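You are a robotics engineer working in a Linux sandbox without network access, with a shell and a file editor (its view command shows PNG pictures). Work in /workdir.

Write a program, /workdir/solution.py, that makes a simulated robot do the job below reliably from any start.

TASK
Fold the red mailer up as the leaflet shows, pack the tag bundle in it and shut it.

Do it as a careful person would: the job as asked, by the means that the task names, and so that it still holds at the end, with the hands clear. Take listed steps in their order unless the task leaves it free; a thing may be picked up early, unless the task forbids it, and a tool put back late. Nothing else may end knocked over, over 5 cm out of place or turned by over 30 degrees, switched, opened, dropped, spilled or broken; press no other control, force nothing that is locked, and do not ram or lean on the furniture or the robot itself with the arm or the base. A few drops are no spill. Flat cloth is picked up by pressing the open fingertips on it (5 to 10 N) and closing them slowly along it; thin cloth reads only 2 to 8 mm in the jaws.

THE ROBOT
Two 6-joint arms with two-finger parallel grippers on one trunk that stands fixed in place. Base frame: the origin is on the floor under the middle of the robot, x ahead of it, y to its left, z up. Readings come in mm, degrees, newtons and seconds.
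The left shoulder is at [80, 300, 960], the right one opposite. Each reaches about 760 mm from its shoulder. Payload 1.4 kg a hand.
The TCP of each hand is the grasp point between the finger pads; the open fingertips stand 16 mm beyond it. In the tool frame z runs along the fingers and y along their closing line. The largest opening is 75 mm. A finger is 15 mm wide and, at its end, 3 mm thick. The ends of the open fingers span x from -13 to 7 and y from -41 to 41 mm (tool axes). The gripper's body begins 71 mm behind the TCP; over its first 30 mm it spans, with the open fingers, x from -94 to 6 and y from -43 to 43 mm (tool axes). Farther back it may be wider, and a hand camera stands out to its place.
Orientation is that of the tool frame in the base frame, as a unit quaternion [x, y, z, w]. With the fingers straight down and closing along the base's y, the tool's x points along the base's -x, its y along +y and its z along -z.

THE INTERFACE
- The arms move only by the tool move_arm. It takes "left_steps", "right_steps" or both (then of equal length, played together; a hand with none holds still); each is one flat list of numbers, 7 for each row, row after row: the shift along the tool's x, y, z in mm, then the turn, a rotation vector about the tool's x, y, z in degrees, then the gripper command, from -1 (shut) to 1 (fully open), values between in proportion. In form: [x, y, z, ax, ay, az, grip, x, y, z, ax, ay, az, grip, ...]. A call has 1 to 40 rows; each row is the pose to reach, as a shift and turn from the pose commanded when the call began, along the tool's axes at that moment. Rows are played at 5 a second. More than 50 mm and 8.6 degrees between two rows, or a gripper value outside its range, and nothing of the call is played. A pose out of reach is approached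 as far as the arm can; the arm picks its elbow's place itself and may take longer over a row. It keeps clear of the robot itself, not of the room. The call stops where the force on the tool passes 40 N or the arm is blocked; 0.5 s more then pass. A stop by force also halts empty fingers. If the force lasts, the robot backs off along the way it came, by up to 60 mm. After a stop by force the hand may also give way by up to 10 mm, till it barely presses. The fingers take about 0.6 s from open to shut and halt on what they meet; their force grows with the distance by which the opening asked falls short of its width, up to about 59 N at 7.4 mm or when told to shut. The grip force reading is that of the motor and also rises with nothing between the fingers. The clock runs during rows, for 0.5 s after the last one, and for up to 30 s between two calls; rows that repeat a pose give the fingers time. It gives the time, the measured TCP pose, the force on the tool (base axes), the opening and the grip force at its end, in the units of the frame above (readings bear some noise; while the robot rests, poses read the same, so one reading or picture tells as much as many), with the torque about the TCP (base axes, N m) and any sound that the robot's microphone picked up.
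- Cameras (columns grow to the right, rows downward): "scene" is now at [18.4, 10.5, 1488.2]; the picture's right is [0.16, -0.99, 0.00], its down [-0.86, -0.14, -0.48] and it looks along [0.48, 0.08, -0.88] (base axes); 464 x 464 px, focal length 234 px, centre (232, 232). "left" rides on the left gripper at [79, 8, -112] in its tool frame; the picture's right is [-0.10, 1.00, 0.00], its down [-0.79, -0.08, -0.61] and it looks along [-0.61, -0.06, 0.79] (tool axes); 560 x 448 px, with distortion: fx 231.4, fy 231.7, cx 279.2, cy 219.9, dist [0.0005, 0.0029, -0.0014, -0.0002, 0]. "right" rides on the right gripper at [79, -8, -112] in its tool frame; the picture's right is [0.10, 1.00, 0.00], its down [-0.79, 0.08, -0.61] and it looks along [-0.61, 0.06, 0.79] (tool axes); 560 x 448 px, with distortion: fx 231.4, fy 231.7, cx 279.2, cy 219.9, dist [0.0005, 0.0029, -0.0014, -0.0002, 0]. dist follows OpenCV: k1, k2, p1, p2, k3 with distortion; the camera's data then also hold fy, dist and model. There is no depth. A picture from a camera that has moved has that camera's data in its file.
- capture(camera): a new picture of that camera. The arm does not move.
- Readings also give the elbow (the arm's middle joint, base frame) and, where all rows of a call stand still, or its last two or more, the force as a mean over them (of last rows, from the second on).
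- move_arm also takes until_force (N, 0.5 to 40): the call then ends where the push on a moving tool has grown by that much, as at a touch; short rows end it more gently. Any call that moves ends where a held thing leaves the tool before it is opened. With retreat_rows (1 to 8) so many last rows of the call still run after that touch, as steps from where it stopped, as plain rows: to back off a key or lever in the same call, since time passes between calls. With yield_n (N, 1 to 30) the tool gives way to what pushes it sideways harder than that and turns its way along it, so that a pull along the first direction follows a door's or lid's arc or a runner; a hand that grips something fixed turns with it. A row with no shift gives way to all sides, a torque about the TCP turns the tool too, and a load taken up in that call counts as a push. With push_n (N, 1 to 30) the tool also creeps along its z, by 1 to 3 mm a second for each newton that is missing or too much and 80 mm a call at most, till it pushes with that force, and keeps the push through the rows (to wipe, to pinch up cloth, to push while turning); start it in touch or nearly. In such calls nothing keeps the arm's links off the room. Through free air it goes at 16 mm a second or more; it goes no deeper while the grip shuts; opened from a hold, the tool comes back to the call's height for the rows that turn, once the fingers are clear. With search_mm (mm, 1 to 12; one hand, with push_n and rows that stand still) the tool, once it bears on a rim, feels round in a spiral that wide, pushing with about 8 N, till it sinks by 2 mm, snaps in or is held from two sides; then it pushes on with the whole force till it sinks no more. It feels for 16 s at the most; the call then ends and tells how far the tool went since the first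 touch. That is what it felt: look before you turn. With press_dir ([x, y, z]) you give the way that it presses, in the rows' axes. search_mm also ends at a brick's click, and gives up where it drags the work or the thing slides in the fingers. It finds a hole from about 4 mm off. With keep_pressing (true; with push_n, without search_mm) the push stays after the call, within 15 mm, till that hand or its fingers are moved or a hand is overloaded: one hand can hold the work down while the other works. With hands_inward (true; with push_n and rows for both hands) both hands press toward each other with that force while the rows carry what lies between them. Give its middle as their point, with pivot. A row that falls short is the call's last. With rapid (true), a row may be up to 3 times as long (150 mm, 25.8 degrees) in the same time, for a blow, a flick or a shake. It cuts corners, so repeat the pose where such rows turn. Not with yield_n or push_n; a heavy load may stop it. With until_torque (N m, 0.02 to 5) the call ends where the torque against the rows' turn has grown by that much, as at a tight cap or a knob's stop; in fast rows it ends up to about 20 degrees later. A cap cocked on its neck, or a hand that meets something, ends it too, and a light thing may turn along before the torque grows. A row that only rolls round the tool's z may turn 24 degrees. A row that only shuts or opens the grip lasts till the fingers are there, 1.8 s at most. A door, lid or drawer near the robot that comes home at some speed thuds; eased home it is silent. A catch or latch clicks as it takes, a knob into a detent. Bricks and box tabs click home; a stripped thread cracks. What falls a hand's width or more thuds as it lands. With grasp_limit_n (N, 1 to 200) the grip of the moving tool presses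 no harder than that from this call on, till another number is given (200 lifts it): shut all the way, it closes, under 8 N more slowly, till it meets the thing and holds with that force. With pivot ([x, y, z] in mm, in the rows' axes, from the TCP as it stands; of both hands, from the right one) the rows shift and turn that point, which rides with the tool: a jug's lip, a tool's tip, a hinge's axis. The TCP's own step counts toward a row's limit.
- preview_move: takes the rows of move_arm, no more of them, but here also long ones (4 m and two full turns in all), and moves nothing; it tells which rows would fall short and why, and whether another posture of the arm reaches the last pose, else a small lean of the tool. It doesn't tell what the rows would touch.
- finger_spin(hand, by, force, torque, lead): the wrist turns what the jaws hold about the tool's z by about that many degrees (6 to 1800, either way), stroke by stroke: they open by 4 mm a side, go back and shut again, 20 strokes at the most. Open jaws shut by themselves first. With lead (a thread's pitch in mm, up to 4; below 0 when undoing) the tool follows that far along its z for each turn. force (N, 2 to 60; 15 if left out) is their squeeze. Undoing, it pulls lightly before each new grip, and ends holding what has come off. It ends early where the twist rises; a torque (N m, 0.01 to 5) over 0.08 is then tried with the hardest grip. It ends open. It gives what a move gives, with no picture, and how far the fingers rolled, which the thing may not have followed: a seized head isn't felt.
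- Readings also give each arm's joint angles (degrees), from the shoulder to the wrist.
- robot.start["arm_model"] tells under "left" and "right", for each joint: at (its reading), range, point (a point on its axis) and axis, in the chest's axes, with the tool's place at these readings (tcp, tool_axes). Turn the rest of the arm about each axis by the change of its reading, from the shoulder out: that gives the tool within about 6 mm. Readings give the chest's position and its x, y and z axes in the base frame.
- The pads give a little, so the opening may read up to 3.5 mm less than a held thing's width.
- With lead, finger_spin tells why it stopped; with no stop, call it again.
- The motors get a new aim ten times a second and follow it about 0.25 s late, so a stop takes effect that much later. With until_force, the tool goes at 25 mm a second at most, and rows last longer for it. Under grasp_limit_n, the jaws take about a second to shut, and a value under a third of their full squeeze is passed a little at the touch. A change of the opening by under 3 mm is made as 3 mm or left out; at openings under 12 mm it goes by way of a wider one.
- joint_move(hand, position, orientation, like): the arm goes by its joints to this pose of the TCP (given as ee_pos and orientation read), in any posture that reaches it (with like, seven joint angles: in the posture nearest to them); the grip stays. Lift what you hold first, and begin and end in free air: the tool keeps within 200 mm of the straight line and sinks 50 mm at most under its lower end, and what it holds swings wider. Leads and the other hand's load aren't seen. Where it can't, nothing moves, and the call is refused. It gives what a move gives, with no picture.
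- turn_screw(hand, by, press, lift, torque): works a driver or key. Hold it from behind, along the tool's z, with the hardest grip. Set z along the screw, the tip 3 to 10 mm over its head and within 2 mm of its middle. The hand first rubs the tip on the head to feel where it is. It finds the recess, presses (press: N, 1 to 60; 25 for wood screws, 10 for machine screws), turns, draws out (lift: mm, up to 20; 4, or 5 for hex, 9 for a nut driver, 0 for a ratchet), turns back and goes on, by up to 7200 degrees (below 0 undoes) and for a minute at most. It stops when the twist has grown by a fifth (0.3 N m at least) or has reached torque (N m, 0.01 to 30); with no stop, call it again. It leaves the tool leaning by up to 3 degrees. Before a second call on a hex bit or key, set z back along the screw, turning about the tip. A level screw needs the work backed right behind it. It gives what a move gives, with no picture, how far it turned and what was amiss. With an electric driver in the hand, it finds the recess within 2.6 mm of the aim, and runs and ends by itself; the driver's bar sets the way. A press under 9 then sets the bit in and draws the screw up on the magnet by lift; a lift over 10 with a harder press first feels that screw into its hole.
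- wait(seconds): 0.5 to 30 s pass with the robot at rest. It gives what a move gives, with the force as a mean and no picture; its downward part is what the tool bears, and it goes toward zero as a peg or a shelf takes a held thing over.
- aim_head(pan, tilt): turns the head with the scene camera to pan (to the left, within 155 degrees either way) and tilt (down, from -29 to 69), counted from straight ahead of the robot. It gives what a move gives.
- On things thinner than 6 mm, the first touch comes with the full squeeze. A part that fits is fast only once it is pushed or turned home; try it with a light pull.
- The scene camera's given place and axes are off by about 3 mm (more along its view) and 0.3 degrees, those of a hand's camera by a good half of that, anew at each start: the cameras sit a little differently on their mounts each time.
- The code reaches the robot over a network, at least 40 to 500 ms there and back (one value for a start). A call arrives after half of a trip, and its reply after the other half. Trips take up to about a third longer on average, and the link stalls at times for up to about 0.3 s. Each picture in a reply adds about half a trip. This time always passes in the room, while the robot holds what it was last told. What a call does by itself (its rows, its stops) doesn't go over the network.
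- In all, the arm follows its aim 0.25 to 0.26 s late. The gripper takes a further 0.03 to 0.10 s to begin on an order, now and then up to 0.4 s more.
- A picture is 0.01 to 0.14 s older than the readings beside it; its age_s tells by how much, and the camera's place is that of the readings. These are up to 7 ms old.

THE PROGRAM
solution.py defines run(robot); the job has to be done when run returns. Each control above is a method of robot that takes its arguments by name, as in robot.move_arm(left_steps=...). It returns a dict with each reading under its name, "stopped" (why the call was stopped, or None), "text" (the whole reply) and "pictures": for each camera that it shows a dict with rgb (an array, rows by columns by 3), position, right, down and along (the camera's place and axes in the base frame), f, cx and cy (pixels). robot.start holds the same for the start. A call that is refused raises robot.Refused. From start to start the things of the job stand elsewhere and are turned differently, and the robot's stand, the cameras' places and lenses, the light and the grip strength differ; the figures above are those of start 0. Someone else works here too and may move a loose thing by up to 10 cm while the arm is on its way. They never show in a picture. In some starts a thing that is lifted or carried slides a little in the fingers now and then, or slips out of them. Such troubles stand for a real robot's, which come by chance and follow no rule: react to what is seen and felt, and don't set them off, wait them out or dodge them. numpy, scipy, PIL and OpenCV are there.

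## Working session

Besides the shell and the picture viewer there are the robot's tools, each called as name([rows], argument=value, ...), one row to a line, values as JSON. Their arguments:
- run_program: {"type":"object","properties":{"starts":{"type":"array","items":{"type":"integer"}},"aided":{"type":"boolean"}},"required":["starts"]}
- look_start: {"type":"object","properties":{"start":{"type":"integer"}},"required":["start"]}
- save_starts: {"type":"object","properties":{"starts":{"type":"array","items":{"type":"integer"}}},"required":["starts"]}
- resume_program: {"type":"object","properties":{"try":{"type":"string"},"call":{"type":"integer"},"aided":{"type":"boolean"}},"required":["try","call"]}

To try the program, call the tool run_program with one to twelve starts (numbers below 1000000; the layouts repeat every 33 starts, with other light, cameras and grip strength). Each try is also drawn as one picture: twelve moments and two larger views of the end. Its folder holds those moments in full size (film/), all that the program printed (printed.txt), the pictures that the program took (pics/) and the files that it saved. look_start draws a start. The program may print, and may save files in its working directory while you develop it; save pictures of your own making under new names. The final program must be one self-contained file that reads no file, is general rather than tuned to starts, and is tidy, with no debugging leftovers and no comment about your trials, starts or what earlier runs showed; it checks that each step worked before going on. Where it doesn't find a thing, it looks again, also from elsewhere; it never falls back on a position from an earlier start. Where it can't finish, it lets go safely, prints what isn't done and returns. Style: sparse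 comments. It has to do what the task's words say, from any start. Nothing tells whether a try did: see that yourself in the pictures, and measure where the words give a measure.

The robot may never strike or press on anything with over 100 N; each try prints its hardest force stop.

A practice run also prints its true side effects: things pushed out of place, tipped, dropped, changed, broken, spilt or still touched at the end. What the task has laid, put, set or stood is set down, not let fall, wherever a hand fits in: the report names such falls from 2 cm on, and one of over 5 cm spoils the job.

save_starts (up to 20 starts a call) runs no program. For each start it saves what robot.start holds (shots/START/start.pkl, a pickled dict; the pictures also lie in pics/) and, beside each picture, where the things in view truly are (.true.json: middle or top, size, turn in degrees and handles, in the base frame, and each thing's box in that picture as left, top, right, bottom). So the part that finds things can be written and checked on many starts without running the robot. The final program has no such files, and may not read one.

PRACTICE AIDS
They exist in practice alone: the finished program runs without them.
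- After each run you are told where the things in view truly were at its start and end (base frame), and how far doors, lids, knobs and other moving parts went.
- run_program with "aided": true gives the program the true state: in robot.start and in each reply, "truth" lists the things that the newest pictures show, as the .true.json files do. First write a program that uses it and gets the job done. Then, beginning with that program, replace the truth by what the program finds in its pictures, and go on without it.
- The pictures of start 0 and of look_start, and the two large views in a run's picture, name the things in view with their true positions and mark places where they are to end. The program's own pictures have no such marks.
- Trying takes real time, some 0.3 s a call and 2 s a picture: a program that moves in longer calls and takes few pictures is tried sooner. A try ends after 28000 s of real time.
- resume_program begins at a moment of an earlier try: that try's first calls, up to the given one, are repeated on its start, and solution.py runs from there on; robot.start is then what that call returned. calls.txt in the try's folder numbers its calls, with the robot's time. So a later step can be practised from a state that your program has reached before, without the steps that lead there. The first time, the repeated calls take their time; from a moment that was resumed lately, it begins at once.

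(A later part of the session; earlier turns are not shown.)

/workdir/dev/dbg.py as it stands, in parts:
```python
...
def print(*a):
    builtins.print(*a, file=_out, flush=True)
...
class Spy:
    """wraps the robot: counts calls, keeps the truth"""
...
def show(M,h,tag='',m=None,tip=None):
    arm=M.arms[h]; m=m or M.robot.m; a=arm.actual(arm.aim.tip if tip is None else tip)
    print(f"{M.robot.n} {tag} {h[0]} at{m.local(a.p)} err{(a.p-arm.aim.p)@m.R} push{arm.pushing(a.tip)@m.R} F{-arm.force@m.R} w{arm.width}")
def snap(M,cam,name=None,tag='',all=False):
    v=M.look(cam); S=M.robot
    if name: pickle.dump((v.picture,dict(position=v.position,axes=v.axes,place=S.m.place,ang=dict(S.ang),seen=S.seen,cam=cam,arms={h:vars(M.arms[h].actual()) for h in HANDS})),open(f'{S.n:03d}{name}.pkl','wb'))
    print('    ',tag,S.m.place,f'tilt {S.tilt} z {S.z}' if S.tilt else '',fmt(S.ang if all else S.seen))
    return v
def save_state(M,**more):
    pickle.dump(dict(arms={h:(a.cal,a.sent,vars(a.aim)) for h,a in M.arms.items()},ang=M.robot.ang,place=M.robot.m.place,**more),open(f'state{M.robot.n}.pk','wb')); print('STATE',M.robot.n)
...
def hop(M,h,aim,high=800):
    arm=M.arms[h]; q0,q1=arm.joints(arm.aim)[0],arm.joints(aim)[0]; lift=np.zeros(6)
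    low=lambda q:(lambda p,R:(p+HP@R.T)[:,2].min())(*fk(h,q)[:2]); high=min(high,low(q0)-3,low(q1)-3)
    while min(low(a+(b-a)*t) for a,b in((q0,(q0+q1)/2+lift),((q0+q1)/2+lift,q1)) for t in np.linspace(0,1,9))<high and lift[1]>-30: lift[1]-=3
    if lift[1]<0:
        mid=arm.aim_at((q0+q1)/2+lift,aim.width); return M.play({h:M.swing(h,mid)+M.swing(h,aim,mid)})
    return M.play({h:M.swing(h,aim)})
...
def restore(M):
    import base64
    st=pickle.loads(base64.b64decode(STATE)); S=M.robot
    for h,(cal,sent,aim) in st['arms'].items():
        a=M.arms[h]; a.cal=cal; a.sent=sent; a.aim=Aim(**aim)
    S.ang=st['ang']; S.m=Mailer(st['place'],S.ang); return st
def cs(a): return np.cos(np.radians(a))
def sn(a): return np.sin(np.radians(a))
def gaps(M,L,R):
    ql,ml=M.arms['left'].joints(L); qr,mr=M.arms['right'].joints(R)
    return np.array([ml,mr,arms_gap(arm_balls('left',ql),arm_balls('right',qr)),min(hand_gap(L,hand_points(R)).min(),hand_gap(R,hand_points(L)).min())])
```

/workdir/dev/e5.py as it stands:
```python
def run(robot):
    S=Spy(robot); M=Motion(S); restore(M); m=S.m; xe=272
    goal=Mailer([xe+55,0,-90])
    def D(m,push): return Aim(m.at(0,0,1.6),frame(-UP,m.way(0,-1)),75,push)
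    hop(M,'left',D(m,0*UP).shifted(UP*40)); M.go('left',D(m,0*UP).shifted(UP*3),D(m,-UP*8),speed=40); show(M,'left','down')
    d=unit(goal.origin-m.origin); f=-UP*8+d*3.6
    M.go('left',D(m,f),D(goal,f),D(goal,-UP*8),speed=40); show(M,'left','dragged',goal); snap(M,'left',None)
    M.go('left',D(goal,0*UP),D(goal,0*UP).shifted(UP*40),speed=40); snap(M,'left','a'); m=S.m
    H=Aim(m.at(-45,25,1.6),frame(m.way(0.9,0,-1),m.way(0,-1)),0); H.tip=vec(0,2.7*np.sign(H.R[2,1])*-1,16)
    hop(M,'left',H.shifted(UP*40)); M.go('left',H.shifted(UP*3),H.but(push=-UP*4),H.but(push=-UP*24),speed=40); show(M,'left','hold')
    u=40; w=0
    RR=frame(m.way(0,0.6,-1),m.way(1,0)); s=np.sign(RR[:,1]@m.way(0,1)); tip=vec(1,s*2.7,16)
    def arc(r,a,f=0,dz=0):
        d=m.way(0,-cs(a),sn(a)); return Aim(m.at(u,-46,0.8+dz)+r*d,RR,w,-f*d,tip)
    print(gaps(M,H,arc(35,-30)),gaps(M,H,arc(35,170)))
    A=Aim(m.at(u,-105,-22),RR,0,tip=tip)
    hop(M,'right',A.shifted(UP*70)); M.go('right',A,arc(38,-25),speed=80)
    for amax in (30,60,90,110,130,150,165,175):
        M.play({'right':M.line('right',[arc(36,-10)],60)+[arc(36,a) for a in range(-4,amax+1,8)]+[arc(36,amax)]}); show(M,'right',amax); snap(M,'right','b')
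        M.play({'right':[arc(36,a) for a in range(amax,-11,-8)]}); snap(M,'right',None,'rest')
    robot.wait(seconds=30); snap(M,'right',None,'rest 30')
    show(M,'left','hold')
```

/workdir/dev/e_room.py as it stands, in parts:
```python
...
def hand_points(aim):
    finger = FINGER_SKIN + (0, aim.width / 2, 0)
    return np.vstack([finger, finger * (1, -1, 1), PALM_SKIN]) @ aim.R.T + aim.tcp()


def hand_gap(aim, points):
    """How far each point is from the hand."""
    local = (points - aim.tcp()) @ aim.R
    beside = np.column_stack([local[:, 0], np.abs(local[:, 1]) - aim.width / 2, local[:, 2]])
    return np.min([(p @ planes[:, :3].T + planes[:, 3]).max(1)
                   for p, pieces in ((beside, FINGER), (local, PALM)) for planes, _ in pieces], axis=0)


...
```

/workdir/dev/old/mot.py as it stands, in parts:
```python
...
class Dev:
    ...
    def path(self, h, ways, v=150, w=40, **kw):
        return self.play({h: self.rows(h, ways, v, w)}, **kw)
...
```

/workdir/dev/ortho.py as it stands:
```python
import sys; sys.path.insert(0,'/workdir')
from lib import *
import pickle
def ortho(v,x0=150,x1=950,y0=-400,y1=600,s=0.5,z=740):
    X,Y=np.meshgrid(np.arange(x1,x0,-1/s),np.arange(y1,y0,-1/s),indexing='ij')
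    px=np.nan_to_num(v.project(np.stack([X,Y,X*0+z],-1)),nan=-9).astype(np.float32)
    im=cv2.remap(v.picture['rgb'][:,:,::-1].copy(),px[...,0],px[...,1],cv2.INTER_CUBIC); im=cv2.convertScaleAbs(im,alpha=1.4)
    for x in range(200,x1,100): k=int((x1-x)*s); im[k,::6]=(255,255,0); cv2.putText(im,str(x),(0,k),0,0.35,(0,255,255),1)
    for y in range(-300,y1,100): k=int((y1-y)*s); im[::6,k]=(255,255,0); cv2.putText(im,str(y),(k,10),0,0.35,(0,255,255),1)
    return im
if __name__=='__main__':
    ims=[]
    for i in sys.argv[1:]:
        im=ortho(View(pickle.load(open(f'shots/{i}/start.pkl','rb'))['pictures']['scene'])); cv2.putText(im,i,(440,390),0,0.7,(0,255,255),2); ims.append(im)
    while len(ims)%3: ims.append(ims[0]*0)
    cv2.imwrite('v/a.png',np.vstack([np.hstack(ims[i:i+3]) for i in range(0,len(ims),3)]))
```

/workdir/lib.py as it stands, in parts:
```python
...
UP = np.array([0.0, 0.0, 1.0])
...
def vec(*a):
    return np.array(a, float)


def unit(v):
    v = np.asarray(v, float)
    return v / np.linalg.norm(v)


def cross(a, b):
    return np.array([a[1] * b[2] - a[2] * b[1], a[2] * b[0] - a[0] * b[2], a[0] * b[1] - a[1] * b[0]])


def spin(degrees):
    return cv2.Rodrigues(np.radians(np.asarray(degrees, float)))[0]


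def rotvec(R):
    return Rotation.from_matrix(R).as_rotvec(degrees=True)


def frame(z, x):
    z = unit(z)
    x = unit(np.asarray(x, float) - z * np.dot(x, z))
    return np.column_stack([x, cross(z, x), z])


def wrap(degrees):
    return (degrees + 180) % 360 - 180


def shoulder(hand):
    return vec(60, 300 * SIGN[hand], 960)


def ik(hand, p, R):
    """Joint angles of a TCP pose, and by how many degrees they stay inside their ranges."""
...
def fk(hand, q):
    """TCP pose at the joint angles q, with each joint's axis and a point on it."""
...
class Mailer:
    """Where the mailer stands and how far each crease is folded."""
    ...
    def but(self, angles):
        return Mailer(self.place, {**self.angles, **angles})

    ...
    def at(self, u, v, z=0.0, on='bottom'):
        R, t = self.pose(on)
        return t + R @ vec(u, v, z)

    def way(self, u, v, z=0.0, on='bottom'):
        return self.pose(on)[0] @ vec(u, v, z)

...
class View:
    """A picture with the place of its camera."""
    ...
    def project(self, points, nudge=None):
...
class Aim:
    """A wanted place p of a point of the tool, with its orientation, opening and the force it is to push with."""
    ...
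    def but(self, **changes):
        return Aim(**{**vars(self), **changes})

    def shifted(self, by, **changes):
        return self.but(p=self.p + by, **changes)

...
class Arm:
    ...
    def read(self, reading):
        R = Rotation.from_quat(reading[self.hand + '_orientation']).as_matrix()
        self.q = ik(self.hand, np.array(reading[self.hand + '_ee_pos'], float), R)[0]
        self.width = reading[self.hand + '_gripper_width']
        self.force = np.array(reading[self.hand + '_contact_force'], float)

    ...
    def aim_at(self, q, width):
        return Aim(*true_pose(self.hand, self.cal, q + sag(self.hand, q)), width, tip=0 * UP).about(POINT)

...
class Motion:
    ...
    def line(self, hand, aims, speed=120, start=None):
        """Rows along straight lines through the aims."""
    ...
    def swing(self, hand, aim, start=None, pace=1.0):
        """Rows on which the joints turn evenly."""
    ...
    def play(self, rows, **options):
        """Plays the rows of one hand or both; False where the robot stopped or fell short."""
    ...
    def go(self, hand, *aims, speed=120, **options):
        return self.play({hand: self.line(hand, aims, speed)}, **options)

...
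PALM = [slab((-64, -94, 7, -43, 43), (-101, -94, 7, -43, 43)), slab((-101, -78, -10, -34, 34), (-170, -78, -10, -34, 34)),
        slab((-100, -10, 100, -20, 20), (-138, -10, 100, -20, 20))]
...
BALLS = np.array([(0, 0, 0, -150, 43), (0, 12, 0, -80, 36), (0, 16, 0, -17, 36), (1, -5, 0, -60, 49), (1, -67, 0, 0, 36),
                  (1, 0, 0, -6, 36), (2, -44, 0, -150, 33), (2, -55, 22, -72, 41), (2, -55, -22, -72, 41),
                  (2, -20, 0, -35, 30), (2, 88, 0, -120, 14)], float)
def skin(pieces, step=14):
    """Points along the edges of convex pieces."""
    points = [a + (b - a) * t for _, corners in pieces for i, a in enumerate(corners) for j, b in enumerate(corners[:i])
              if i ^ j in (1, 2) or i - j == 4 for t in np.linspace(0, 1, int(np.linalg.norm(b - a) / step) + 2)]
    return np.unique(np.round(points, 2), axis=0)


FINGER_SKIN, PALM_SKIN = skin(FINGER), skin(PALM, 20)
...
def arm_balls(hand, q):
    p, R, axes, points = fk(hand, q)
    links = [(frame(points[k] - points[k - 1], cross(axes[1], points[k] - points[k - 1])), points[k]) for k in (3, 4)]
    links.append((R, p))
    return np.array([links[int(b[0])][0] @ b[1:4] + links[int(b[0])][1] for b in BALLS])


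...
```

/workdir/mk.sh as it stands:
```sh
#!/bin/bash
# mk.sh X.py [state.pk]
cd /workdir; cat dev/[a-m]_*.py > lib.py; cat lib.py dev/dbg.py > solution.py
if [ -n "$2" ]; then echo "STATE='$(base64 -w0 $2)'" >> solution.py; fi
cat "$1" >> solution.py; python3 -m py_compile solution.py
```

```bash
cd /workdir && ./o | cut -c1-220
```

```text
runs/019_start11
2 down l at[-0.7 -0.   3. ] err[-0.7  0.2  1.4] push[  0.7  -0.5 -10.5] F[-6.1 -3.6 -8.5] w74.9
3 dragged l at[ 0.1 10.6  2.8] err[ 0.1 10.6  1.2] push[  1.5  -2.4 -11.7] F[ 3.6  1.5 -9.7] w74.9
      [346.7  -1.6 -84. ]  
      [346.2  -1.6 -84. ]  
8 hold l at[-43.2  22.5   3.9] err[ 1.8 -2.5  2.3] push[ -0.7   0.7 -25.7] F[ -0.    0.7 -18.4] w0.0
[51.2 44.2 63.8 38.6] [51.2 52.2 61.  28.6]
   ! 9 ["right hand out of reach, approached as far as the arm can: row 20 (row 20: the arm would meet the robot's body; short by 15.0 mm and 4.0 degrees)"]
   ! 10 ["right hand out of reach, approached as far as the arm can: row 1 (row 1: the arm would meet the robot's body; short by 15.0 mm and 1.0 degrees)"]
   ! 11 ["right hand out of reach, approached as far as the arm can: row 5 (row 5: the arm would meet the robot's body; short by 13.0 mm and 1.0 degrees)"]
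11 30 r at[ 41.1 -86.5   6.4] err[0. 0. 0.] push[0. 0. 0.] F[-2.3  1.6 -1.6] w0.0
      [346.3  -1.6 -83.9]  
   ! 13 ["right hand out of reach, approached as far as the arm can: row 5 (row 5: the arm would meet the robot's body; short by 5.0 mm and 0.0 degrees)"]
     rest [346.3  -1.6 -83.9]  
   ! 15 ["right hand out of reach, approached as far as the arm can: row 1 (row 1: the arm would meet the robot's body; short by 11.0 mm and 0.0 degrees)"]
15 60 r at[ 39.4 -81.8   4. ] err[0. 0. 0.] push[0. 0. 0.] F[-0.6  0.9 -1.2] w0.0
      [346.3  -1.6 -83.9]  
   ! 17 ["right hand out of reach, approached as far as the arm can: row 8 (row 8: the arm would meet the robot's body; short by 4.0 mm and 0.0 degrees)"]
     rest [346.3  -1.6 -83.9]  
   ! 19 ["right hand out of reach, approached as far as the arm can: row 1 (row 1: the arm would meet the robot's body; short by 7.0 mm and 0.0 degrees)"]
19 90 r at[ 36.9 -85.    6. ] err[0. 0. 0.] push[0. 0. 0.] F[-0.1 -0.5 -1.8] w0.0
      [346.3  -1.6 -83.9]  
   ! 21 ["right hand out of reach, approached as far as the arm can: row 12 (row 12: the arm would meet the robot's body; short by 4.0 mm and 0.0 degrees)"]
     rest [346.3  -1.6 -83.9]  
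   ! 23 ["right hand out of reach, approached as far as the arm can: row 1 (row 1: the arm would meet the robot's body; short by 11.0 mm and 0.0 degrees)"]
23 110 r at[ 39.9 -84.7   4.1] err[0. 0. 0.] push[0. 0. 0.] F[-1.6 -0.2 -2.3] w0.0
      [346.3  -1.6 -83.9]  
```

```bash
cd /workdir && cat > dev/e6.py <<'E'
def run(robot):
    S=Spy(robot); M=Motion(S); restore(M)
    rng=np.random.default_rng(0)
    def rand(h,c):
        while 1:
            out=unit((c-shoulder(h))*[1,1,0]); t=rng.uniform(-25,45); side=cross(UP,out)
            z=out*sn(t)-UP*cs(t)+side*rng.normal()*0.35; R=frame(z,-out)@spin([0,0,rng.uniform(-108,108)])
            if ik(h,c,R)[1]>6: return R
    M.play({'right':M.swing('right',M.arms['right'].aim_at(vec(30,30,110,40,90,0),0))})
    def row(h,p,R,g): 
        p0,R0=fk(h,M.arms[h].sent)[:2]; return [*map(float,R0.T@(p-p0)),*map(float,rotvec(R0.T@R)),g]
    data=[]
    for it in range(400):
        while 1:
            c=vec(360,rng.uniform(-300,150),rng.uniform(715,880)); RR=rand('right',c); d=vec(-1,0,0)
            if min(ik('right',c+d*s,RR)[1] for s in(0,100,200))>4: break
        Rr=[];poses=[]
        for j in range(40):
            poses.append((c+d*6*j,RR)); Rr+=row('right',*poses[-1],-1.)
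        try: r=robot.preview_move(right_steps=Rr)
        except robot.Refused as e: print(e); continue
        data.append((poses,r['text']))
    pickle.dump(data,open('coll.pk','wb'))
E
./mk.sh dev/e6.py runs/011_start11/state28.pk
```

```text
(no output)
```

resume_program(try="011_start11", call=28)

```text
start 11: the program ran to its end; ended at 104 s after 401 calls; force stops 0; side effects: none; picture: runs/020_start11/film.png
truly, at the start (base frame, mm): red mailer middle [410.0, -9.0, 741.0], turned -77.0 degrees; tag bundle middle [531.0, -178.0, 751.0], turned 91.0 degrees; red mailer inside top [414.0, -8.0, 742.0], turned -77.0 degrees; red mailer left front ear middle [323.0, 72.0, 741.0], turned to -0.0 degrees (shut 90.0, open 0.0); red mailer left wall top middle [382.0, 118.0, 741.0], turned to -0.0 degrees (shut 90.0, open 0.0); red mailer left outer wall middle [388.0, 93.0, 741.0], turned to -0.0 degrees (shut 90.0, open 0.0); red mailer left inner wall middle [376.0, 143.0, 741.0], turned to 0.0 degrees (shut 90.0, open 0.0); red mailer front wall middle [343.0, -24.0, 741.0], turned to 0.0 degrees (shut 90.0, open 0.0); red mailer left back ear middle [455.0, 101.0, 741.0], turned to 0.0 degrees (shut 90.0, open 0.0); red mailer back wall middle [478.0, 6.0, 741.0], turned to -0.0 degrees (shut 90.0, open 0.0); red mailer left lid wing middle [527.0, 109.0, 741.0], turned to 0.0 degrees (shut 90.0, open 0.0); red mailer right front ear middle [365.0, -119.0, 741.0], turned to -0.0 degrees (shut 90.0, open 0.0); red mailer lid middle [545.0, 21.0, 741.0], turned to -0.0 degrees (shut 90.0, open 0.0); red mailer right outer wall middle [433.0, -111.0, 741.0], turned to -0.0 degrees (shut 90.0, open 0.0); red mailer right back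 ear middle [498.0, -90.0, 741.0], turned to 0.0 degrees (shut 90.0, open 0.0); red mailer right wall top middle [439.0, -136.0, 741.0], turned to -0.0 degrees (shut 90.0, open 0.0)
truly, at the end (base frame, mm): red mailer middle [410.0, -9.0, 741.0], turned -77.0 degrees; tag bundle middle [531.0, -178.0, 751.0], turned 91.0 degrees; red mailer inside top [414.0, -8.0, 742.0], turned -77.0 degrees; red mailer right front ear middle [365.0, -119.0, 741.0], turned to -0.0 degrees (shut 90.0, open 0.0); red mailer right outer wall middle [433.0, -111.0, 741.0], turned to -0.0 degrees (shut 90.0, open 0.0); red mailer right wall top middle [439.0, -136.0, 741.0], turned to -0.0 degrees (shut 90.0, open 0.0); red mailer right inner wall middle [444.0, -161.0, 741.0], turned to 0.0 degrees (shut 90.0, open 0.0); red mailer front wall middle [343.0, -24.0, 741.0], turned to 0.0 degrees (shut 90.0, open 0.0); red mailer right back ear middle [498.0, -90.0, 741.0], turned to 0.0 degrees (shut 90.0, open 0.0); red mailer back wall middle [478.0, 6.0, 741.0], turned to -0.0 degrees (shut 90.0, open 0.0); red mailer left front ear middle [323.0, 72.0, 741.0], turned to -0.0 degrees (shut 90.0, open 0.0); red mailer left outer wall middle [388.0, 93.0, 741.0], turned to -0.0 degrees (shut 90.0, open 0.0); red mailer right lid wing middle [566.0, -66.0, 741.0], turned to 0.0 degrees (shut 90.0, open 0.0); red mailer left wall top middle [382.0, 118.0, 741.0], turned to -0.0 degrees (shut 90.0, open 0.0); red mailer lid middle [545.0, 21.0, 741.0], turned to -0.0 degrees (shut 90.0, open 0.0); red mailer left back ear middle [455.0, 101.0, 741.0], turned to 0.0 degrees (shut 90.0, open 0.0)
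truly, parts that move: red mailer left front ear turns from 90 (shut) to 0 (open) degrees: -0 at the start, -0 to -0 on the way, -0 at the end; red mailer left wall top turns from 90 (shut) to 0 (open) degrees: -0 at the start, -0 to -0 on the way, -0 at the end; red mailer left outer wall turns from 90 (shut) to 0 (open) degrees: -0 at the start, -0 to -0 on the way, -0 at the end; red mailer left inner wall turns from 90 (shut) to 0 (open) degrees: 0 at the start, 0 to 0 on the way, 0 at the end; red mailer front wall turns from 90 (shut) to 0 (open) degrees: 0 at the start, 0 to 0 on the way, 0 at the end; red mailer left back ear turns from 90 (shut) to 0 (open) degrees: 0 at the start, 0 to 0 on the way, 0 at the end; red mailer back wall turns from 90 (shut) to 0 (open) degrees: -0 at the start, -0 to -0 on the way, -0 at the end; red mailer left lid wing turns from 90 (shut) to 0 (open) degrees: 0 at the start, 0 to 0 on the way, 0 at the end
```

```bash
cd /workdir && cat > dev/fitb.py <<'E'
import sys; sys.path.insert(0,'/workdir')
from lib import *
import pickle,re,collections
np.set_printoptions(precision=0,suppress=True,linewidth=200)
d=pickle.load(open('runs/020_start11/coll.pk','rb'))
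print(collections.Counter(tuple(re.findall(r'\(row \d+: ([^;(]*)',t)) for p,t in d))
B=[];F=[];Bp=[]
for poses,t in d:
    m=re.search(r"\(row (\d+): the arm would meet the robot's body",t)
    g=lambda k:arm_balls('right',ik('right',*poses[k])[0])
    if m and int(m.group(1))>2:
        k=int(m.group(1))-1; B.append(g(k-1)); Bp.append(poses[k-1]); F+=[g(j) for j in range(k-3,-1,-6)][:2]
    elif 'every row' in t: F+=[g(k) for k in (39,33,27,20)]
B=np.array(B);F=np.array(F); print(B.shape,F.shape)
def gap(x,D,which=False):
    xb,zt,zb=x[:3]
    dx=D[...,0]-xb; dz=np.maximum(D[...,2]-zt,zb-D[...,2])
    g=np.hypot(np.maximum(dx,0),np.maximum(dz,0))+np.minimum(np.maximum(dx,dz),0)-BALLS[:,4]-x[3:]
    return g.argmin(1) if which else g.min(1)
x0=np.r_[120,893,850,np.zeros(len(BALLS))]
r=least_squares(lambda x:np.r_[gap(x,B),np.minimum(gap(x,F),0),(x-x0)*0.1],x0,loss='soft_l1',f_scale=3)
print(r.x); print(np.percentile(gap(r.x,B),[0,1,5,25,50,75,95,99,100]),np.percentile(gap(r.x,F),[0,1,5]),collections.Counter(map(int,gap(r.x,B,True))))
for i in np.argsort(-gap(r.x,B))[:8]: print(gap(r.x,B)[i].round(),Bp[i][0],ik('right',*Bp[i])[0],B[i][5],B[i][10])
E
python3 dev/fitb.py
```

```text
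Counter({("the arm would meet the robot's body",): 399, (): 1})
(398, 11, 3) (788, 11, 3)
[145. 847. 800.  -0.  -0.   0.  21.   0.  19.  19.  10.  -0.  25.  19.]
[-18. -14. -10.  -3.   0.   4.  14.  23.  38.] [-8. -4.  1.] Counter({9: 168, 10: 118, 7: 86, 5: 13, 6: 11, 3: 2})
38.0 [ 246. -237.  875.] [-17. -15. 153.  31.  42. -17.] [ 227. -350. 1008.] [ 124. -311.  917.]
24.0 [ 180. -147.  869.] [ 35. -11. 142.  40.  69.  -3.] [ 227. -184. 1036.] [ 122. -246.  964.]
23.0 [ 216. -282.  836.] [-16. -25. 160.  31.  77.  31.] [ 195. -338. 1003.] [ 120. -237.  940.]
23.0 [ 216. -179.  857.] [ 53. -35. 162.  19. 106.  -7.] [ 142. -190. 1019.] [ 114. -274.  908.]
23.0 [ 222. -176.  854.] [ 58. -28. 161.  17. 116.   2.] [ 141. -172. 1011.] [ 106. -256.  902.]
21.0 [ 210. -247.  844.] [ 49.   7. 140.  47. 122.  18.] [ 204. -136.  982.] [ 106. -233.  949.]
21.0 [ 192. -285.  835.] [ 11.   4. 140.  50.  99.  20.] [ 271. -258.  993.] [ 131. -248.  966.]
20.0 [ 204. -240.  800.] [ 28.   1. 150.  29.  98.   9.] [ 234. -206.  972.] [ 112. -255.  917.]
```

```bash
cd /workdir && cat > dev/fitb.py <<'E'
import sys; sys.path.insert(0,'/workdir')
from lib import *
import pickle,re,collections
np.set_printoptions(precision=0,suppress=True,linewidth=200)
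d=pickle.load(open('runs/020_start11/coll.pk','rb'))
B=[];F=[];Bp=[]
fin=FINGER_SKIN
parts=[np.vstack([fin,fin*(1,-1,1)]),skin(PALM[:1],10),np.array([(-44+33*np.cos(a),33*np.sin(a),z) for a in np.arange(0,6.28,0.4) for z in range(-170,-100,10)]),np.array([(x,0,-122) for x in range(-10,80,10)]),np.array([(88,0,-120)])]
lab=np.concatenate([[k]*len(p) for k,p in enumerate(parts)]+[np.arange(5,11)]); P=np.vstack(parts)
for poses,t in d:
    m=re.search(r"\(row (\d+): the arm would meet the robot's body",t)
    g=lambda k:np.vstack([P@poses[k][1].T+poses[k][0],arm_balls('right',ik('right',*poses[k])[0])[:6]])
    if m and int(m.group(1))>2:
        k=int(m.group(1))-1; B.append(g(k-1)); Bp.append(poses[k-1]); F+=[g(j) for j in range(k-3,-1,-6)][:2]
B=np.array(B);F=np.array(F)
def gap(x,D,which=False):
    xb,zt,zb=x[:3]
    dx=D[...,0]-xb; dz=np.maximum(D[...,2]-zt,zb-D[...,2])
    g=np.hypot(np.maximum(dx,0),np.maximum(dz,0))+np.minimum(np.maximum(dx,dz),0)-x[3:][lab]
    return lab[g.argmin(1)] if which else g.min(1)
x0=np.r_[150,880,850,8,8,8,14,25,BALLS[:6,4]]
r=least_squares(lambda x:np.r_[gap(x,B),np.minimum(gap(x,F),0),(x-x0)*0.1],x0,loss='soft_l1',f_scale=3)
print(r.x); print(np.percentile(gap(r.x,B),[0,1,5,25,50,75,95,99,100]),np.percentile(gap(r.x,F),[0,1,5]),collections.Counter(map(int,gap(r.x,B,True))))
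for i in np.argsort(-gap(r.x,B))[:6]: print(gap(r.x,B)[i].round(),Bp[i][0],ik('right',*Bp[i])[0],gap(r.x,B,True)[i],B[i][-7])
E
python3 dev/fitb.py; python3 - <<'E'
import sys; sys.path.insert(0,'/workdir/dev'); sys.path.insert(0,'/workdir')
from ortho import *
pic,d=pickle.load(open('/workdir/runs/011_start11/031hand.pkl','rb')); v=View(pic,d['position'],d['axes'])
im=cv2.resize(cv2.convertScaleAbs(pic['rgb'][:,:,::-1].copy(),alpha=2),None,fx=2,fy=2)
for x,z,c in ((150,870,(0,255,0)),(150,820,(0,255,255)),(150,770,(255,255,0))):
    for y in range(-100,400,10):
        p=v.project(vec(x,y,z))
        if np.isfinite(p).all(): cv2.circle(im,tuple(int(a*2) for a in p),1,c,-1)
cv2.imwrite('/workdir/v/a.png',cv2.rotate(im,cv2.ROTATE_180)[200:,:600])
E
```

```text
[179. 874. 785. -14. -19. -17.  -4.  -2.  43.  36.  24.  32.  37.  14.]
[-10.  -7.  -5.  -2.  -0.   2.   7.  17.  45.] [-1.  1.  4.] Counter({0: 163, 1: 113, 4: 91, 3: 11, 9: 6, 2: 5, 10: 5, 8: 3, 7: 1})
45.0 [ 246. -237.  875.] [-17. -15. 153.  31.  42. -17.] 4 [ 124. -311.  917.]
19.0 [ 204. -240.  800.] [ 28.   1. 150.  29.  98.   9.] 1 [ 112. -255.  917.]
18.0 [ 216. -179.  857.] [ 53. -35. 162.  19. 106.  -7.] 0 [ 114. -274.  908.]
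18.0 [ 252. -212.  844.] [ 20. -31. 164.  11.  86.   9.] 4 [ 117. -255.  890.]
17.0 [ 192. -226.  826.] [  7.   1. 147.  39.  65. -18.] 0 [ 128. -309.  932.]
17.0 [ 192. -285.  835.] [ 11.   4. 140.  50.  99.  20.] 0 [ 131. -248.  966.]
```

View /workdir/v/a.png

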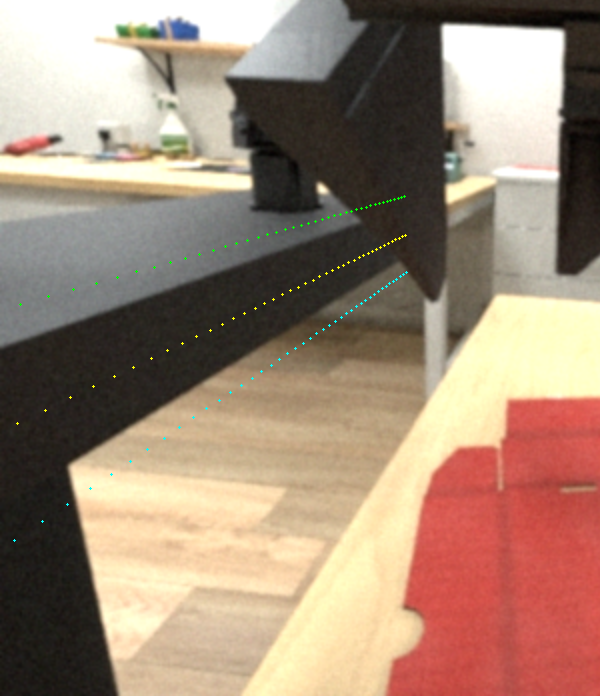

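```bash
cd /workdir
cat > dev/edges.py <<'E'
import sys; sys.path.insert(0,'/workdir')
from lib import *
import pickle,json
out={}
for i in range(33):
    st=pickle.load(open(f'shots/{i}/start.pkl','rb')); v=View(st['pictures']['scene'])
    xs=np.arange(190,950,2.);ys=np.arange(-400,650,2.)
    X,Y=np.meshgrid(xs,ys,indexing='ij'); px=np.nan_to_num(v.project(np.stack([X,Y,X*0+740],-1)),nan=-9).astype(np.float32)
    im=cv2.remap(v.rgb,px[...,0],px[...,1],cv2.INTER_LINEAR); L=np.log(im[...,:2].sum(2)+10); sat=(im[...,0]-im[...,2])/(im[...,0]+5)
    g=np.clip(L[4:]-L[:-4],-.3,.3)[:, (ys>-100)&(ys<340)].mean(1); k=g[(xs[2:-2]<450)&(xs[2:-2]>205)].argmax(); xe=xs[2:-2][xs[2:-2]>205][k]
    sel=(xs>xe+20)&(xs<xe+500); g=(np.clip(L[:,4:]-L[:,:-4],-.3,.3)+np.clip(sat[:,4:]-sat[:,:-4],-.2,.2))[sel].mean(0); yr=ys[2:-2][g[ys[2:-2]<-60].argmax()]
    th={}
    for c in ['scene','left','right']:
        for t in json.load(open(f'shots/{i}/pics/000_{c}.true.json'))['things']: th[t['name']]=t
    m=th['red mailer']; b=th['tag bundle']
    out[i]=(xe,yr); print(i,'xe',xe,'yr',yr,'mailer',m['centre'][0]-xe,m['centre'][1]-yr,'lid',int(wrap(m['yaw']+90)),'bundle',b['centre'][0]-xe,b['centre'][1]-yr,b['centre'][:2])
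pickle.dump(out,open('dev/edges.pk','wb')); print(sorted(x for x,y in out.values()))
E
python3 dev/edges.py | sed 's/np.float64//g; s/\.0//g'
```

```text
0 xe 224 yr -170 mailer 129 364 lid 17 bundle 256 108 [480, -62]
1 xe 374 yr -162 mailer 115 394 lid -11 bundle 220 140 [594, -22]
2 xe 316 yr -122 mailer 149 225 lid 117 bundle 398 78 [714, -44]
3 xe 266 yr -214 mailer 135 328 lid -4 bundle 263 86 [529, -128]
4 xe 220 yr -268 mailer 200 343 lid 154 bundle 207 161 [427, -107]
5 xe 378 yr -126 mailer 158 415 lid 115 bundle 163 164 [541, 38]
6 xe 264 yr -164 mailer 249 433 lid 139 bundle 249 164 [513, 0]
7 xe 318 yr -320 mailer 94 238 lid -8 bundle 297 64 [615, -256]
8 xe 322 yr -266 mailer 137 404 lid -37 bundle 240 170 [562, -96]
9 xe 268 yr -272 mailer 127 361 lid -34 bundle 243 130 [511, -142]
10 xe 316 yr -166 mailer 108 217 lid -14 bundle 243 -16 [559, -182]
11 xe 270 yr -264 mailer 140 255 lid 13 bundle 261 86 [531, -178]
12 xe 264 yr -218 mailer 120 291 lid -22 bundle 240 118 [504, -100]
13 xe 318 yr -222 mailer 164 266 lid -3 bundle 182 93 [500, -129]
14 xe 316 yr -212 mailer 143 380 lid -18 bundle 218 90 [534, -122]
15 xe 318 yr -214 mailer 165 324 lid 111 bundle 134 164 [452, -50]
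16 xe 268 yr -164 mailer 218 314 lid 94 bundle 235 48 [503, -116]
17 xe 312 yr -108 mailer 166 364 lid -91 bundle 264 46 [576, -62]
18 xe 374 yr -218 mailer 103 351 lid 4 bundle 273 120 [647, -98]
19 xe 320 yr -118 mailer 138 311 lid -26 bundle 397 108 [717, -10]
20 xe 416 yr -210 mailer 148 386 lid 156 bundle 182 115 [598, -95]
21 xe 320 yr -212 mailer 146 457 lid -35 bundle 284 107 [604, -105]
22 xe 368 yr -112 mailer 133 314 lid 4 bundle 288 127 [656, 15]
23 xe 366 yr -166 mailer 134 396 lid -49 bundle 312 82 [678, -84]
24 xe 222 yr -268 mailer 113 291 lid 33 bundle 270 128 [492, -140]
25 xe 262 yr -162 mailer 266 242 lid 146 bundle 369 85 [631, -77]
26 xe 322 yr -98 mailer 155 114 lid 161 bundle 292 -70 [614, -168]
27 xe 214 yr -218 mailer 145 456 lid 44 bundle 216 104 [430, -114]
28 xe 322 yr -116 mailer 149 234 lid -42 bundle 308 -7 [630, -123]
29 xe 276 yr -172 mailer 187 407 lid -93 bundle 233 87 [509, -85]
30 xe 414 yr -218 mailer 84 373 lid 7 bundle 158 125 [572, -93]
31 xe 276 yr -166 mailer 149 257 lid 12 bundle 267 105 [543, -61]
32 xe 268 yr -214 mailer 186 329 lid 97 bundle 140 81 [408, -133]
[(214), (220), (222), (224), (262), (264), (264), (266), (268), (268), (268), (270), (276), (276), (312), (316), (316), (316), (318), (318), (318), (320), (320), (322), (322), (322), (366), (368), (374), (374), (378), (414), (416)]
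```

```bash
cd /workdir && cat >> dev/e_room.py <<'E'


def body_gap(points, radius=0):
    """How far points stay from the slab that carries the arms."""
    ahead, above = points[:, 0] - 170, np.abs(points[:, 2] - 830) - 40
    return (np.hypot(np.maximum(ahead, 0), np.maximum(above, 0)) + np.minimum(np.maximum(ahead, above), 0) - radius).min()
E
python3 - <<'E'
s=open('/workdir/dev/dbg.py').read()
s=s.replace("hand_gap(R,hand_points(L)).min())])","hand_gap(R,hand_points(L)).min()),*[min(body_gap(hand_points(a)),body_gap(arm_balls(h,q)[:7],BALLS[:7,4])) for h,a,q in (('left',L,ql),('right',R,qr))]])")
open('/workdir/dev/dbg.py','w').write(s)
s=open('/workdir/dev/e5.py').read()
s=s.replace("RR=frame(m.way(0,0.6,-1),m.way(1,0))","RR=frame(m.way(-0.2,0.33,-1),m.way(1,0))").replace("goal=Mailer([xe+55,0,-90])","goal=Mailer([xe+45,0,-93])")
s=s.replace("A=Aim(m.at(u,-105,-22),RR,0,tip=tip)","A=Aim(m.at(u,-102,-20),RR,0,tip=tip)").replace("M.go('right',A,arc(38,-25),speed=80)","M.go('right',A,arc(43,-25),speed=80)")
s=s.replace("for amax in (30,60,90,110,130,150,165,175):","M.play({'right':[arc(43-(a+24)/8,a) for a in range(-24,33,4)]}); show(M,'right',30); snap(M,'right','b'); M.go('right',arc(52,20),arc(52,-10),arc(40,-10))\n    for amax in (50,70,90,110,130,150,165,175):")
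open('/workdir/dev/e5.py','w').write(s)
E
./mk.sh dev/e5.py runs/011_start11/state28.pk
```

```text
(no output)
```

resume_program(try="011_start11", call=28, aided=true)

```text
start 11: the program crashed; ended at 85 s after 11 calls; force stops 0; side effects: tag mailer is still touched; picture: runs/021_start11/film.png
truly, at the start (base frame, mm): red mailer middle [410.0, -9.0, 741.0], turned -77.0 degrees; tag bundle middle [531.0, -178.0, 751.0], turned 91.0 degrees; red mailer inside top [414.0, -8.0, 742.0], turned -77.0 degrees; red mailer left front ear middle [323.0, 72.0, 741.0], turned to -0.0 degrees (shut 90.0, open 0.0); red mailer left wall top middle [382.0, 118.0, 741.0], turned to -0.0 degrees (shut 90.0, open 0.0); red mailer left outer wall middle [388.0, 93.0, 741.0], turned to -0.0 degrees (shut 90.0, open 0.0); red mailer left inner wall middle [376.0, 143.0, 741.0], turned to 0.0 degrees (shut 90.0, open 0.0); red mailer front wall middle [343.0, -24.0, 741.0], turned to 0.0 degrees (shut 90.0, open 0.0); red mailer left back ear middle [455.0, 101.0, 741.0], turned to 0.0 degrees (shut 90.0, open 0.0); red mailer back wall middle [478.0, 6.0, 741.0], turned to -0.0 degrees (shut 90.0, open 0.0); red mailer left lid wing middle [527.0, 109.0, 741.0], turned to 0.0 degrees (shut 90.0, open 0.0); red mailer right front ear middle [365.0, -119.0, 741.0], turned to -0.0 degrees (shut 90.0, open 0.0); red mailer lid middle [545.0, 21.0, 741.0], turned to -0.0 degrees (shut 90.0, open 0.0); red mailer right outer wall middle [433.0, -111.0, 741.0], turned to -0.0 degrees (shut 90.0, open 0.0); red mailer right back ear middle [498.0, -90.0, 741.0], turned to 0.0 degrees (shut 90.0, open 0.0); red mailer right wall top middle [439.0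, -136.0, 741.0], turned to -0.0 degrees (shut 90.0, open 0.0)
truly, at the end (base frame, mm): red mailer middle [338.0, -2.0, 741.0], turned -85.0 degrees; tag bundle middle [531.0, -178.0, 751.0], turned 91.0 degrees; red mailer inside top [342.0, -2.0, 742.0], turned -85.0 degrees; red mailer left outer wall middle [328.0, 102.0, 741.0], turned to 0.0 degrees (shut 90.0, open 0.0); red mailer left back ear middle [396.0, 102.0, 741.0], turned to 0.0 degrees (shut 90.0, open 0.0); red mailer back wall middle [407.0, 4.0, 741.0], turned to 0.0 degrees (shut 90.0, open 0.0); red mailer front wall middle [269.0, -9.0, 741.0], turned to 0.1 degrees (shut 90.0, open 0.0); red mailer left wall top middle [326.0, 128.0, 741.0], turned to -0.0 degrees (shut 90.0, open 0.0); red mailer right front ear middle [280.0, -106.0, 741.0], turned to 0.0 degrees (shut 90.0, open 0.0); red mailer left front ear middle [262.0, 89.0, 741.0], turned to 0.0 degrees (shut 90.0, open 0.0); red mailer left inner wall middle [324.0, 153.0, 741.0], turned to -0.0 degrees (shut 90.0, open 0.0); red mailer left lid wing middle [469.0, 100.0, 741.0], turned to 0.0 degrees (shut 90.0, open 0.0); red mailer lid middle [475.0, 11.0, 741.0], turned to -0.0 degrees (shut 90.0, open 0.0); red mailer right outer wall middle [348.0, -106.0, 741.0], turned to 0.0 degrees (shut 90.0, open 0.0); red mailer right wall top middle [350.0, -132.0, 741.0], turned to -0.0 degrees (shut 90.0, open 0.0); red mailer right back ear middle [415.0, -93.0, 741.0], turned to 0.1 degrees (shut 90.0, open 0.0)
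truly, parts that move: red mailer left front ear turns from 90 (shut) to 0 (open) degrees: -0 at the start, -0 to -0 on the way, 0 at the end; red mailer left wall top turns from 90 (shut) to 0 (open) degrees: -0 at the start, -0 to -0 on the way, -0 at the end; red mailer left outer wall turns from 90 (shut) to 0 (open) degrees: -0 at the start, -0 to -0 on the way, 0 at the end; red mailer left inner wall turns from 90 (shut) to 0 (open) degrees: 0 at the start, 0 to 0 on the way, -0 at the end; red mailer front wall turns from 90 (shut) to 0 (open) degrees: 0 at the start, 0 to 0.1 on the way, 0.1 at the end; red mailer left back ear turns from 90 (shut) to 0 (open) degrees: 0 at the start, 0 to 0 on the way, 0 at the end; red mailer back wall turns from 90 (shut) to 0 (open) degrees: -0 at the start, -0 to -0 on the way, 0 at the end; red mailer left lid wing turns from 90 (shut) to 0 (open) degrees: 0 at the start, 0 to 0 on the way, 0 at the end
Traceback (most recent call last):
  File "solution.py", line 648, in run
    M.play({'right':[arc(43-(a+24)/8,a) for a in range(-24,33,4)]}); show(M,'right',30); snap(M,'right','b'); M.go('right',arc(52,20),arc(52,-10),arc(40,-10))
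    ~~~~~~^^^^^^^^^^^^^^^^^^^^^^^^^^^^^^^^^^^^^^^^^^^^^^^^^^^^^^^^^
  File "solution.py", line 422, in play
    reply = self.robot.move_arm(**steps, **options)
  File "solution.py", line 568, in call
    r=getattr(self.robot,name)(**kw); self.n+=1
Refused: row 1 steps farther than a row can; nothing moved
```

```bash
cd /workdir && ./o | cut -c1-220
```

```text
runs/021_start11
2 down l at[-0.7 -0.   3. ] err[-0.7  0.2  1.4] push[  0.7  -0.5 -10.5] F[-6.1 -3.6 -8.5] w74.9
3 dragged l at[ 0.6 12.2  3. ] err[ 0.6 12.2  1.4] push[  1.6  -2.9 -12.3] F[ 1.2  0.1 -9.8] w74.9
      [340.6  -2.6 -84.8]  
      [338.   -2.3 -84.7]  
8 hold l at[-43.1  22.2   3.9] err[ 2.  -2.8  2.3] push[ -0.7   0.9 -25. ] F[  0.   -0.9 -19.9] w0.0
[51.1 39.4 88.7 53.7 78.6  4.5] [51.1 50.3 92.8 29.5 78.6 69. ]
   ! 10 ["right hand out of reach, approached as far as the arm can: row 2 (row 2: the arm would meet the robot's body; short by 17.0 mm and 0.0 degrees)"]
```

```bash
cd /workdir && cat > dev/e5.py <<'E'
def run(robot):
    S=Spy(robot); M=Motion(S); restore(M); m=S.m; xe=272
    goal=Mailer([xe+55,0,-95])
    def D(m,push): return Aim(m.at(0,0,1.6),frame(-UP,m.way(0,-1)),75,push)
    hop(M,'left',D(m,0*UP).shifted(UP*40)); M.go('left',D(m,0*UP).shifted(UP*3),D(m,-UP*8),speed=40); show(M,'left','down')
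    d=unit(goal.origin-m.origin); f=-UP*8+d*3.6
    M.go('left',D(m,f),D(goal,f),D(goal,-UP*8),speed=40); show(M,'left','dragged',goal); snap(M,'left',None)
    M.go('left',D(goal,0*UP),D(goal,0*UP).shifted(UP*40),speed=40); snap(M,'left','a'); m=S.m
    H=Aim(m.at(-45,25,1.6),frame(m.way(0.9,0,-1),m.way(0,-1)),0); H.tip=vec(0,2.7*np.sign(H.R[2,1])*-1,16)
    hop(M,'left',H.shifted(UP*40)); M.go('left',H.shifted(UP*3),H.but(push=-UP*4),H.but(push=-UP*24),speed=40); show(M,'left','hold')
    save_state(M)
    u=45; w=75
    RR=frame(m.way(-0.1,0.17,-1),m.way(1,0)); s=np.sign(RR[:,1]@m.way(0,1)); tip=vec(1,-s*37.5,16)
    def arc(r,a,f=0,dz=0):
        d=m.way(0,-cs(a),sn(a)); return Aim(m.at(u,-46,0.8+dz)+r*d,RR,w,f*m.way(0,1),tip)
    A=Aim(m.at(u,-97,-7),RR,w,tip=tip); print(gaps(M,H,A))
    hop(M,'right',A.shifted(UP*50)); M.go('right',A,speed=80); show(M,'right','beside')
    M.go('right',arc(45.5,0,4,-8),speed=30); show(M,'right','edge')
    for aa in (range(0,21,4),range(24,41,4),range(44,61,4)):
        M.play({'right':[arc(45.5,a,4,-8) for a in aa]}); show(M,'right',aa[-1]); snap(M,'right','b')
    M.go('right',arc(45.5,60,0,-8),arc(65,40)); snap(M,'right',None,'rest'); m=S.m
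    if S.ang['front']<10: return
    M.go('right',arc(75,60)); w=0; tip=vec(1,s*2.7,16); RR=frame(m.way(-0.1,0.1,-1),m.way(1,0)); M.go('right',arc(75,50),arc(55,20),arc(52,2))
    for amax in (70,90,110,130,150,165,175):
        M.play({'right':M.line('right',[arc(38,2)],60)+[arc(38,a) for a in range(6,amax+1,8)]+[arc(38,amax)]}); show(M,'right',amax); snap(M,'right','b')
        M.play({'right':[arc(38,a) for a in range(amax,5,-8)]}); snap(M,'right',None,'rest')
    robot.wait(seconds=30); snap(M,'right',None,'rest 30')
    show(M,'left','hold')
E
./mk.sh dev/e5.py runs/011_start11/state28.pk
```

```text
(no output)
```

resume_program(try="011_start11", call=28, aided=true)

```text
start 11: the program ran to its end; ended at 185 s after 51 calls; force stops 0; side effects: tag mailer is still touched; picture: runs/022_start11/film.png
truly, at the start (base frame, mm): red mailer middle [410.0, -9.0, 741.0], turned -77.0 degrees; tag bundle middle [531.0, -178.0, 751.0], turned 91.0 degrees; red mailer inside top [414.0, -8.0, 742.0], turned -77.0 degrees; red mailer left front ear middle [323.0, 72.0, 741.0], turned to -0.0 degrees (shut 90.0, open 0.0); red mailer left wall top middle [382.0, 118.0, 741.0], turned to -0.0 degrees (shut 90.0, open 0.0); red mailer left outer wall middle [388.0, 93.0, 741.0], turned to -0.0 degrees (shut 90.0, open 0.0); red mailer left inner wall middle [376.0, 143.0, 741.0], turned to 0.0 degrees (shut 90.0, open 0.0); red mailer front wall middle [343.0, -24.0, 741.0], turned to 0.0 degrees (shut 90.0, open 0.0); red mailer left back ear middle [455.0, 101.0, 741.0], turned to 0.0 degrees (shut 90.0, open 0.0); red mailer back wall middle [478.0, 6.0, 741.0], turned to -0.0 degrees (shut 90.0, open 0.0); red mailer left lid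 wing middle [527.0, 109.0, 741.0], turned to 0.0 degrees (shut 90.0, open 0.0); red mailer right front ear middle [365.0, -119.0, 741.0], turned to -0.0 degrees (shut 90.0, open 0.0); red mailer lid middle [545.0, 21.0, 741.0], turned to -0.0 degrees (shut 90.0, open 0.0); red mailer right outer wall middle [433.0, -111.0, 741.0], turned to -0.0 degrees (shut 90.0, open 0.0); red mailer right back ear middle [498.0, -90.0, 741.0], turned to 0.0 degrees (shut 90.0, open 0.0); red mailer right wall top middle [439.0, -136.0, 741.0], turned to -0.0 degrees (shut 90.0, open 0.0)
truly, at the end (base frame, mm): red mailer middle [350.0, -3.0, 741.0], turned -84.0 degrees; tag bundle middle [531.0, -178.0, 751.0], turned 91.0 degrees; red mailer inside top [354.0, -3.0, 742.0], turned -84.0 degrees; red mailer left outer wall middle [340.0, 101.0, 741.0], turned to 0.0 degrees (shut 90.0, open 0.0); red mailer right front ear middle [302.0, -103.0, 762.0], turned to -34.9 degrees (shut 90.0, open 0.0); red mailer left back ear middle [408.0, 101.0, 741.0], turned to 0.1 degrees (shut 90.0, open 0.0); red mailer front wall middle [304.0, -8.0, 764.0], turned to 88.3 degrees (shut 90.0, open 0.0); red mailer back wall middle [419.0, 4.0, 741.0], turned to 0.0 degrees (shut 90.0, open 0.0); red mailer left wall top middle [337.0, 127.0, 741.0], turned to -0.0 degrees (shut 90.0, open 0.0); red mailer left front ear middle [283.0, 85.0, 762.0], turned to -34.9 degrees (shut 90.0, open 0.0); red mailer left inner wall middle [335.0, 152.0, 741.0], turned to -0.0 degrees (shut 90.0, open 0.0); red mailer right outer wall middle [361.0, -107.0, 741.0], turned to 0.0 degrees (shut 90.0, open 0.0); red mailer left lid wing middle [480.0, 100.0, 741.0], turned to 0.0 degrees (shut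 90.0, open 0.0); red mailer right wall top middle [363.0, -133.0, 741.0], turned to -0.0 degrees (shut 90.0, open 0.0); red mailer lid middle [487.0, 11.0, 741.0], turned to -0.0 degrees (shut 90.0, open 0.0); red mailer right inner wall middle [366.0, -158.0, 741.0], turned to -0.0 degrees (shut 90.0, open 0.0)
truly, parts that move: red mailer left front ear turns from 90 (shut) to 0 (open) degrees: -0 at the start, -63.6 to -0 on the way, -34.9 at the end; red mailer left wall top turns from 90 (shut) to 0 (open) degrees: -0 at the start, -0 to -0 on the way, -0 at the end; red mailer left outer wall turns from 90 (shut) to 0 (open) degrees: -0 at the start, -0 to 0.1 on the way, 0 at the end; red mailer left inner wall turns from 90 (shut) to 0 (open) degrees: 0 at the start, 0 to 0 on the way, -0 at the end; red mailer front wall turns from 90 (shut) to 0 (open) degrees: 0 at the start, 0 to 160.9 on the way, 88.3 at the end; red mailer left back ear turns from 90 (shut) to 0 (open) degrees: 0 at the start, 0 to 0.1 on the way, 0.1 at the end; red mailer back wall turns from 90 (shut) to 0 (open) degrees: -0 at the start, -0 to -0 on the way, 0 at the end; red mailer left lid wing turns from 90 (shut) to 0 (open) degrees: 0 at the start, 0 to 0 on the way, 0 at the end
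```

```bash
cd /workdir && ./o | cut -c1-220
```

```text
runs/022_start11
2 down l at[-0.7  0.1  3.1] err[-0.7  0.3  1.5] push[  0.6  -0.9 -11.1] F[-4.3 -3.8 -7.9] w74.9
3 dragged l at[ 0.1 10.9  2.4] err[ 0.1 10.9  0.8] push[  1.3  -2.3 -10.7] F[ 3.4  1.1 -9.6] w74.9
      [347.6  -2.2 -86.3]  
      [347.   -2.1 -86.4]  
8 hold l at[-42.7  23.    3.6] err[ 2.3 -2.   2. ] push[ -1.2   1.2 -24.4] F[  1.8   0.1 -21.8] w0.0
STATE 8
[50.2 54.7 85.3 30.4 92.1 38.6]
10 beside r at[ 44.3 -99.5  -6. ] err[-0.7 -2.5  1. ] push[ 0.8  0.7 -4. ] F[ 0.2 -0.2 -1.7] w74.5
11 edge r at[ 43.9 -92.3  -6.9] err[-1.1 -0.9  0.3] push[ 0.1  4.  -1.3] F[-1.4  6.4 -3.4] w74.9
12 20 r at[ 42.9 -91.5   6.4] err[ 0.1 -0.5 -2. ] push[-0.   3.7  5.4] F[1.  4.5 4. ] w74.9
      [348.5  -2.5 -85.4]  front=13
14 40 r at[ 42.7 -88.   19.4] err[ 1.4 -2.7 -2.7] push[-0.2  4.2  6.6] F[0.6 4.1 3. ] w74.9
      [350.   -2.7 -84.4]  front=28
16 60 r at[ 42.5 -80.2  30.7] err[ 1.1 -7.  -1.5] push[-0.1  5.5  2.5] F[0.2 4.4 1.2] w74.9
      [350.1  -2.8 -84.4]  front=46
     rest [350.   -2.7 -84.4]  front=19
22 70 r at[ 46.7 -70.2  34. ] err[  1.7 -11.1  -2.5] push[0.8 2.3 0.6] F[-1.3  3.3  1.7] w0.0
      [350.1  -2.7 -84.4]  front=60
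     rest [350.1  -2.9 -84.3]  front=15
26 90 r at[ 47.1 -59.5  39. ] err[  2.3 -13.4   0.2] push[ 1.   3.8 -6.9] F[-1.4  4.6 -5. ] w0.0
      [350.1  -2.8 -84.3]  front=74
     rest [350.1  -2.9 -84.3]  front=19
30 110 r at[ 47.2 -43.   36.7] err[  2.3 -10.    0.2] push[ 0.6  2.8 -5.3] F[-1.7  3.7 -2.1] w0.0
      [350.1  -2.8 -84.4]  front=95
     rest [350.1  -2.8 -84.3]  front=48
34 130 r at[ 48.2 -32.7  30. ] err[  3.2 -11.    0.1] push[ 0.8  2.8 -5.6] F[-0.2  4.2 -2.5] w0.0
      [350.2  -2.7 -84.4]  front=115
     rest [350.1  -2.9 -84.3]  front=59
38 150 r at[ 48.1 -23.   20.9] err[ 3.3 -9.8  1.1] push[ 0.3  2.9 -6.8] F[-1.3  6.1 -5.8] w0.0
      [350.2  -2.9 -84.3]  front=139 Rfe=-2 Lfe=-2
     rest [350.1  -2.8 -84.4]  front=73 Rfe=-1 Lfe=-1
42 165 r at[ 49.1 -18.5  17.7] err[ 4.1 -9.   7. ] push[  1.    4.9 -19.3] F[  1.1   6.3 -15.7] w0.0
      [350.2  -2.8 -84.3]  Rfe=-22 front=149 Lfe=-22
     rest [350.2  -2.9 -84.3]  front=81 Rfe=-12 Lfe=-12
46 175 r at[ 47.5 -15.3  13. ] err[ 2.7 -6.7  8.9] push[  0.8   5.  -22.7] F[  1.5   4.2 -18.7] w0.0
      [350.2  -2.8 -84.2]  Rfe=-64 front=161 Lfe=-64
     rest [350.3  -3.  -84.2]  Rfe=-35 front=88 Lfe=-35
     rest 30 [350.2  -3.1 -84.2]  Rfe=-35 front=88 Lfe=-35
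50 hold l at[-42.4  22.3   4.1] err[ 2.9 -1.4  2.5] push[ -1.5   1.2 -24.3] F[  1.1  -0.5 -19.2] w0.0
```

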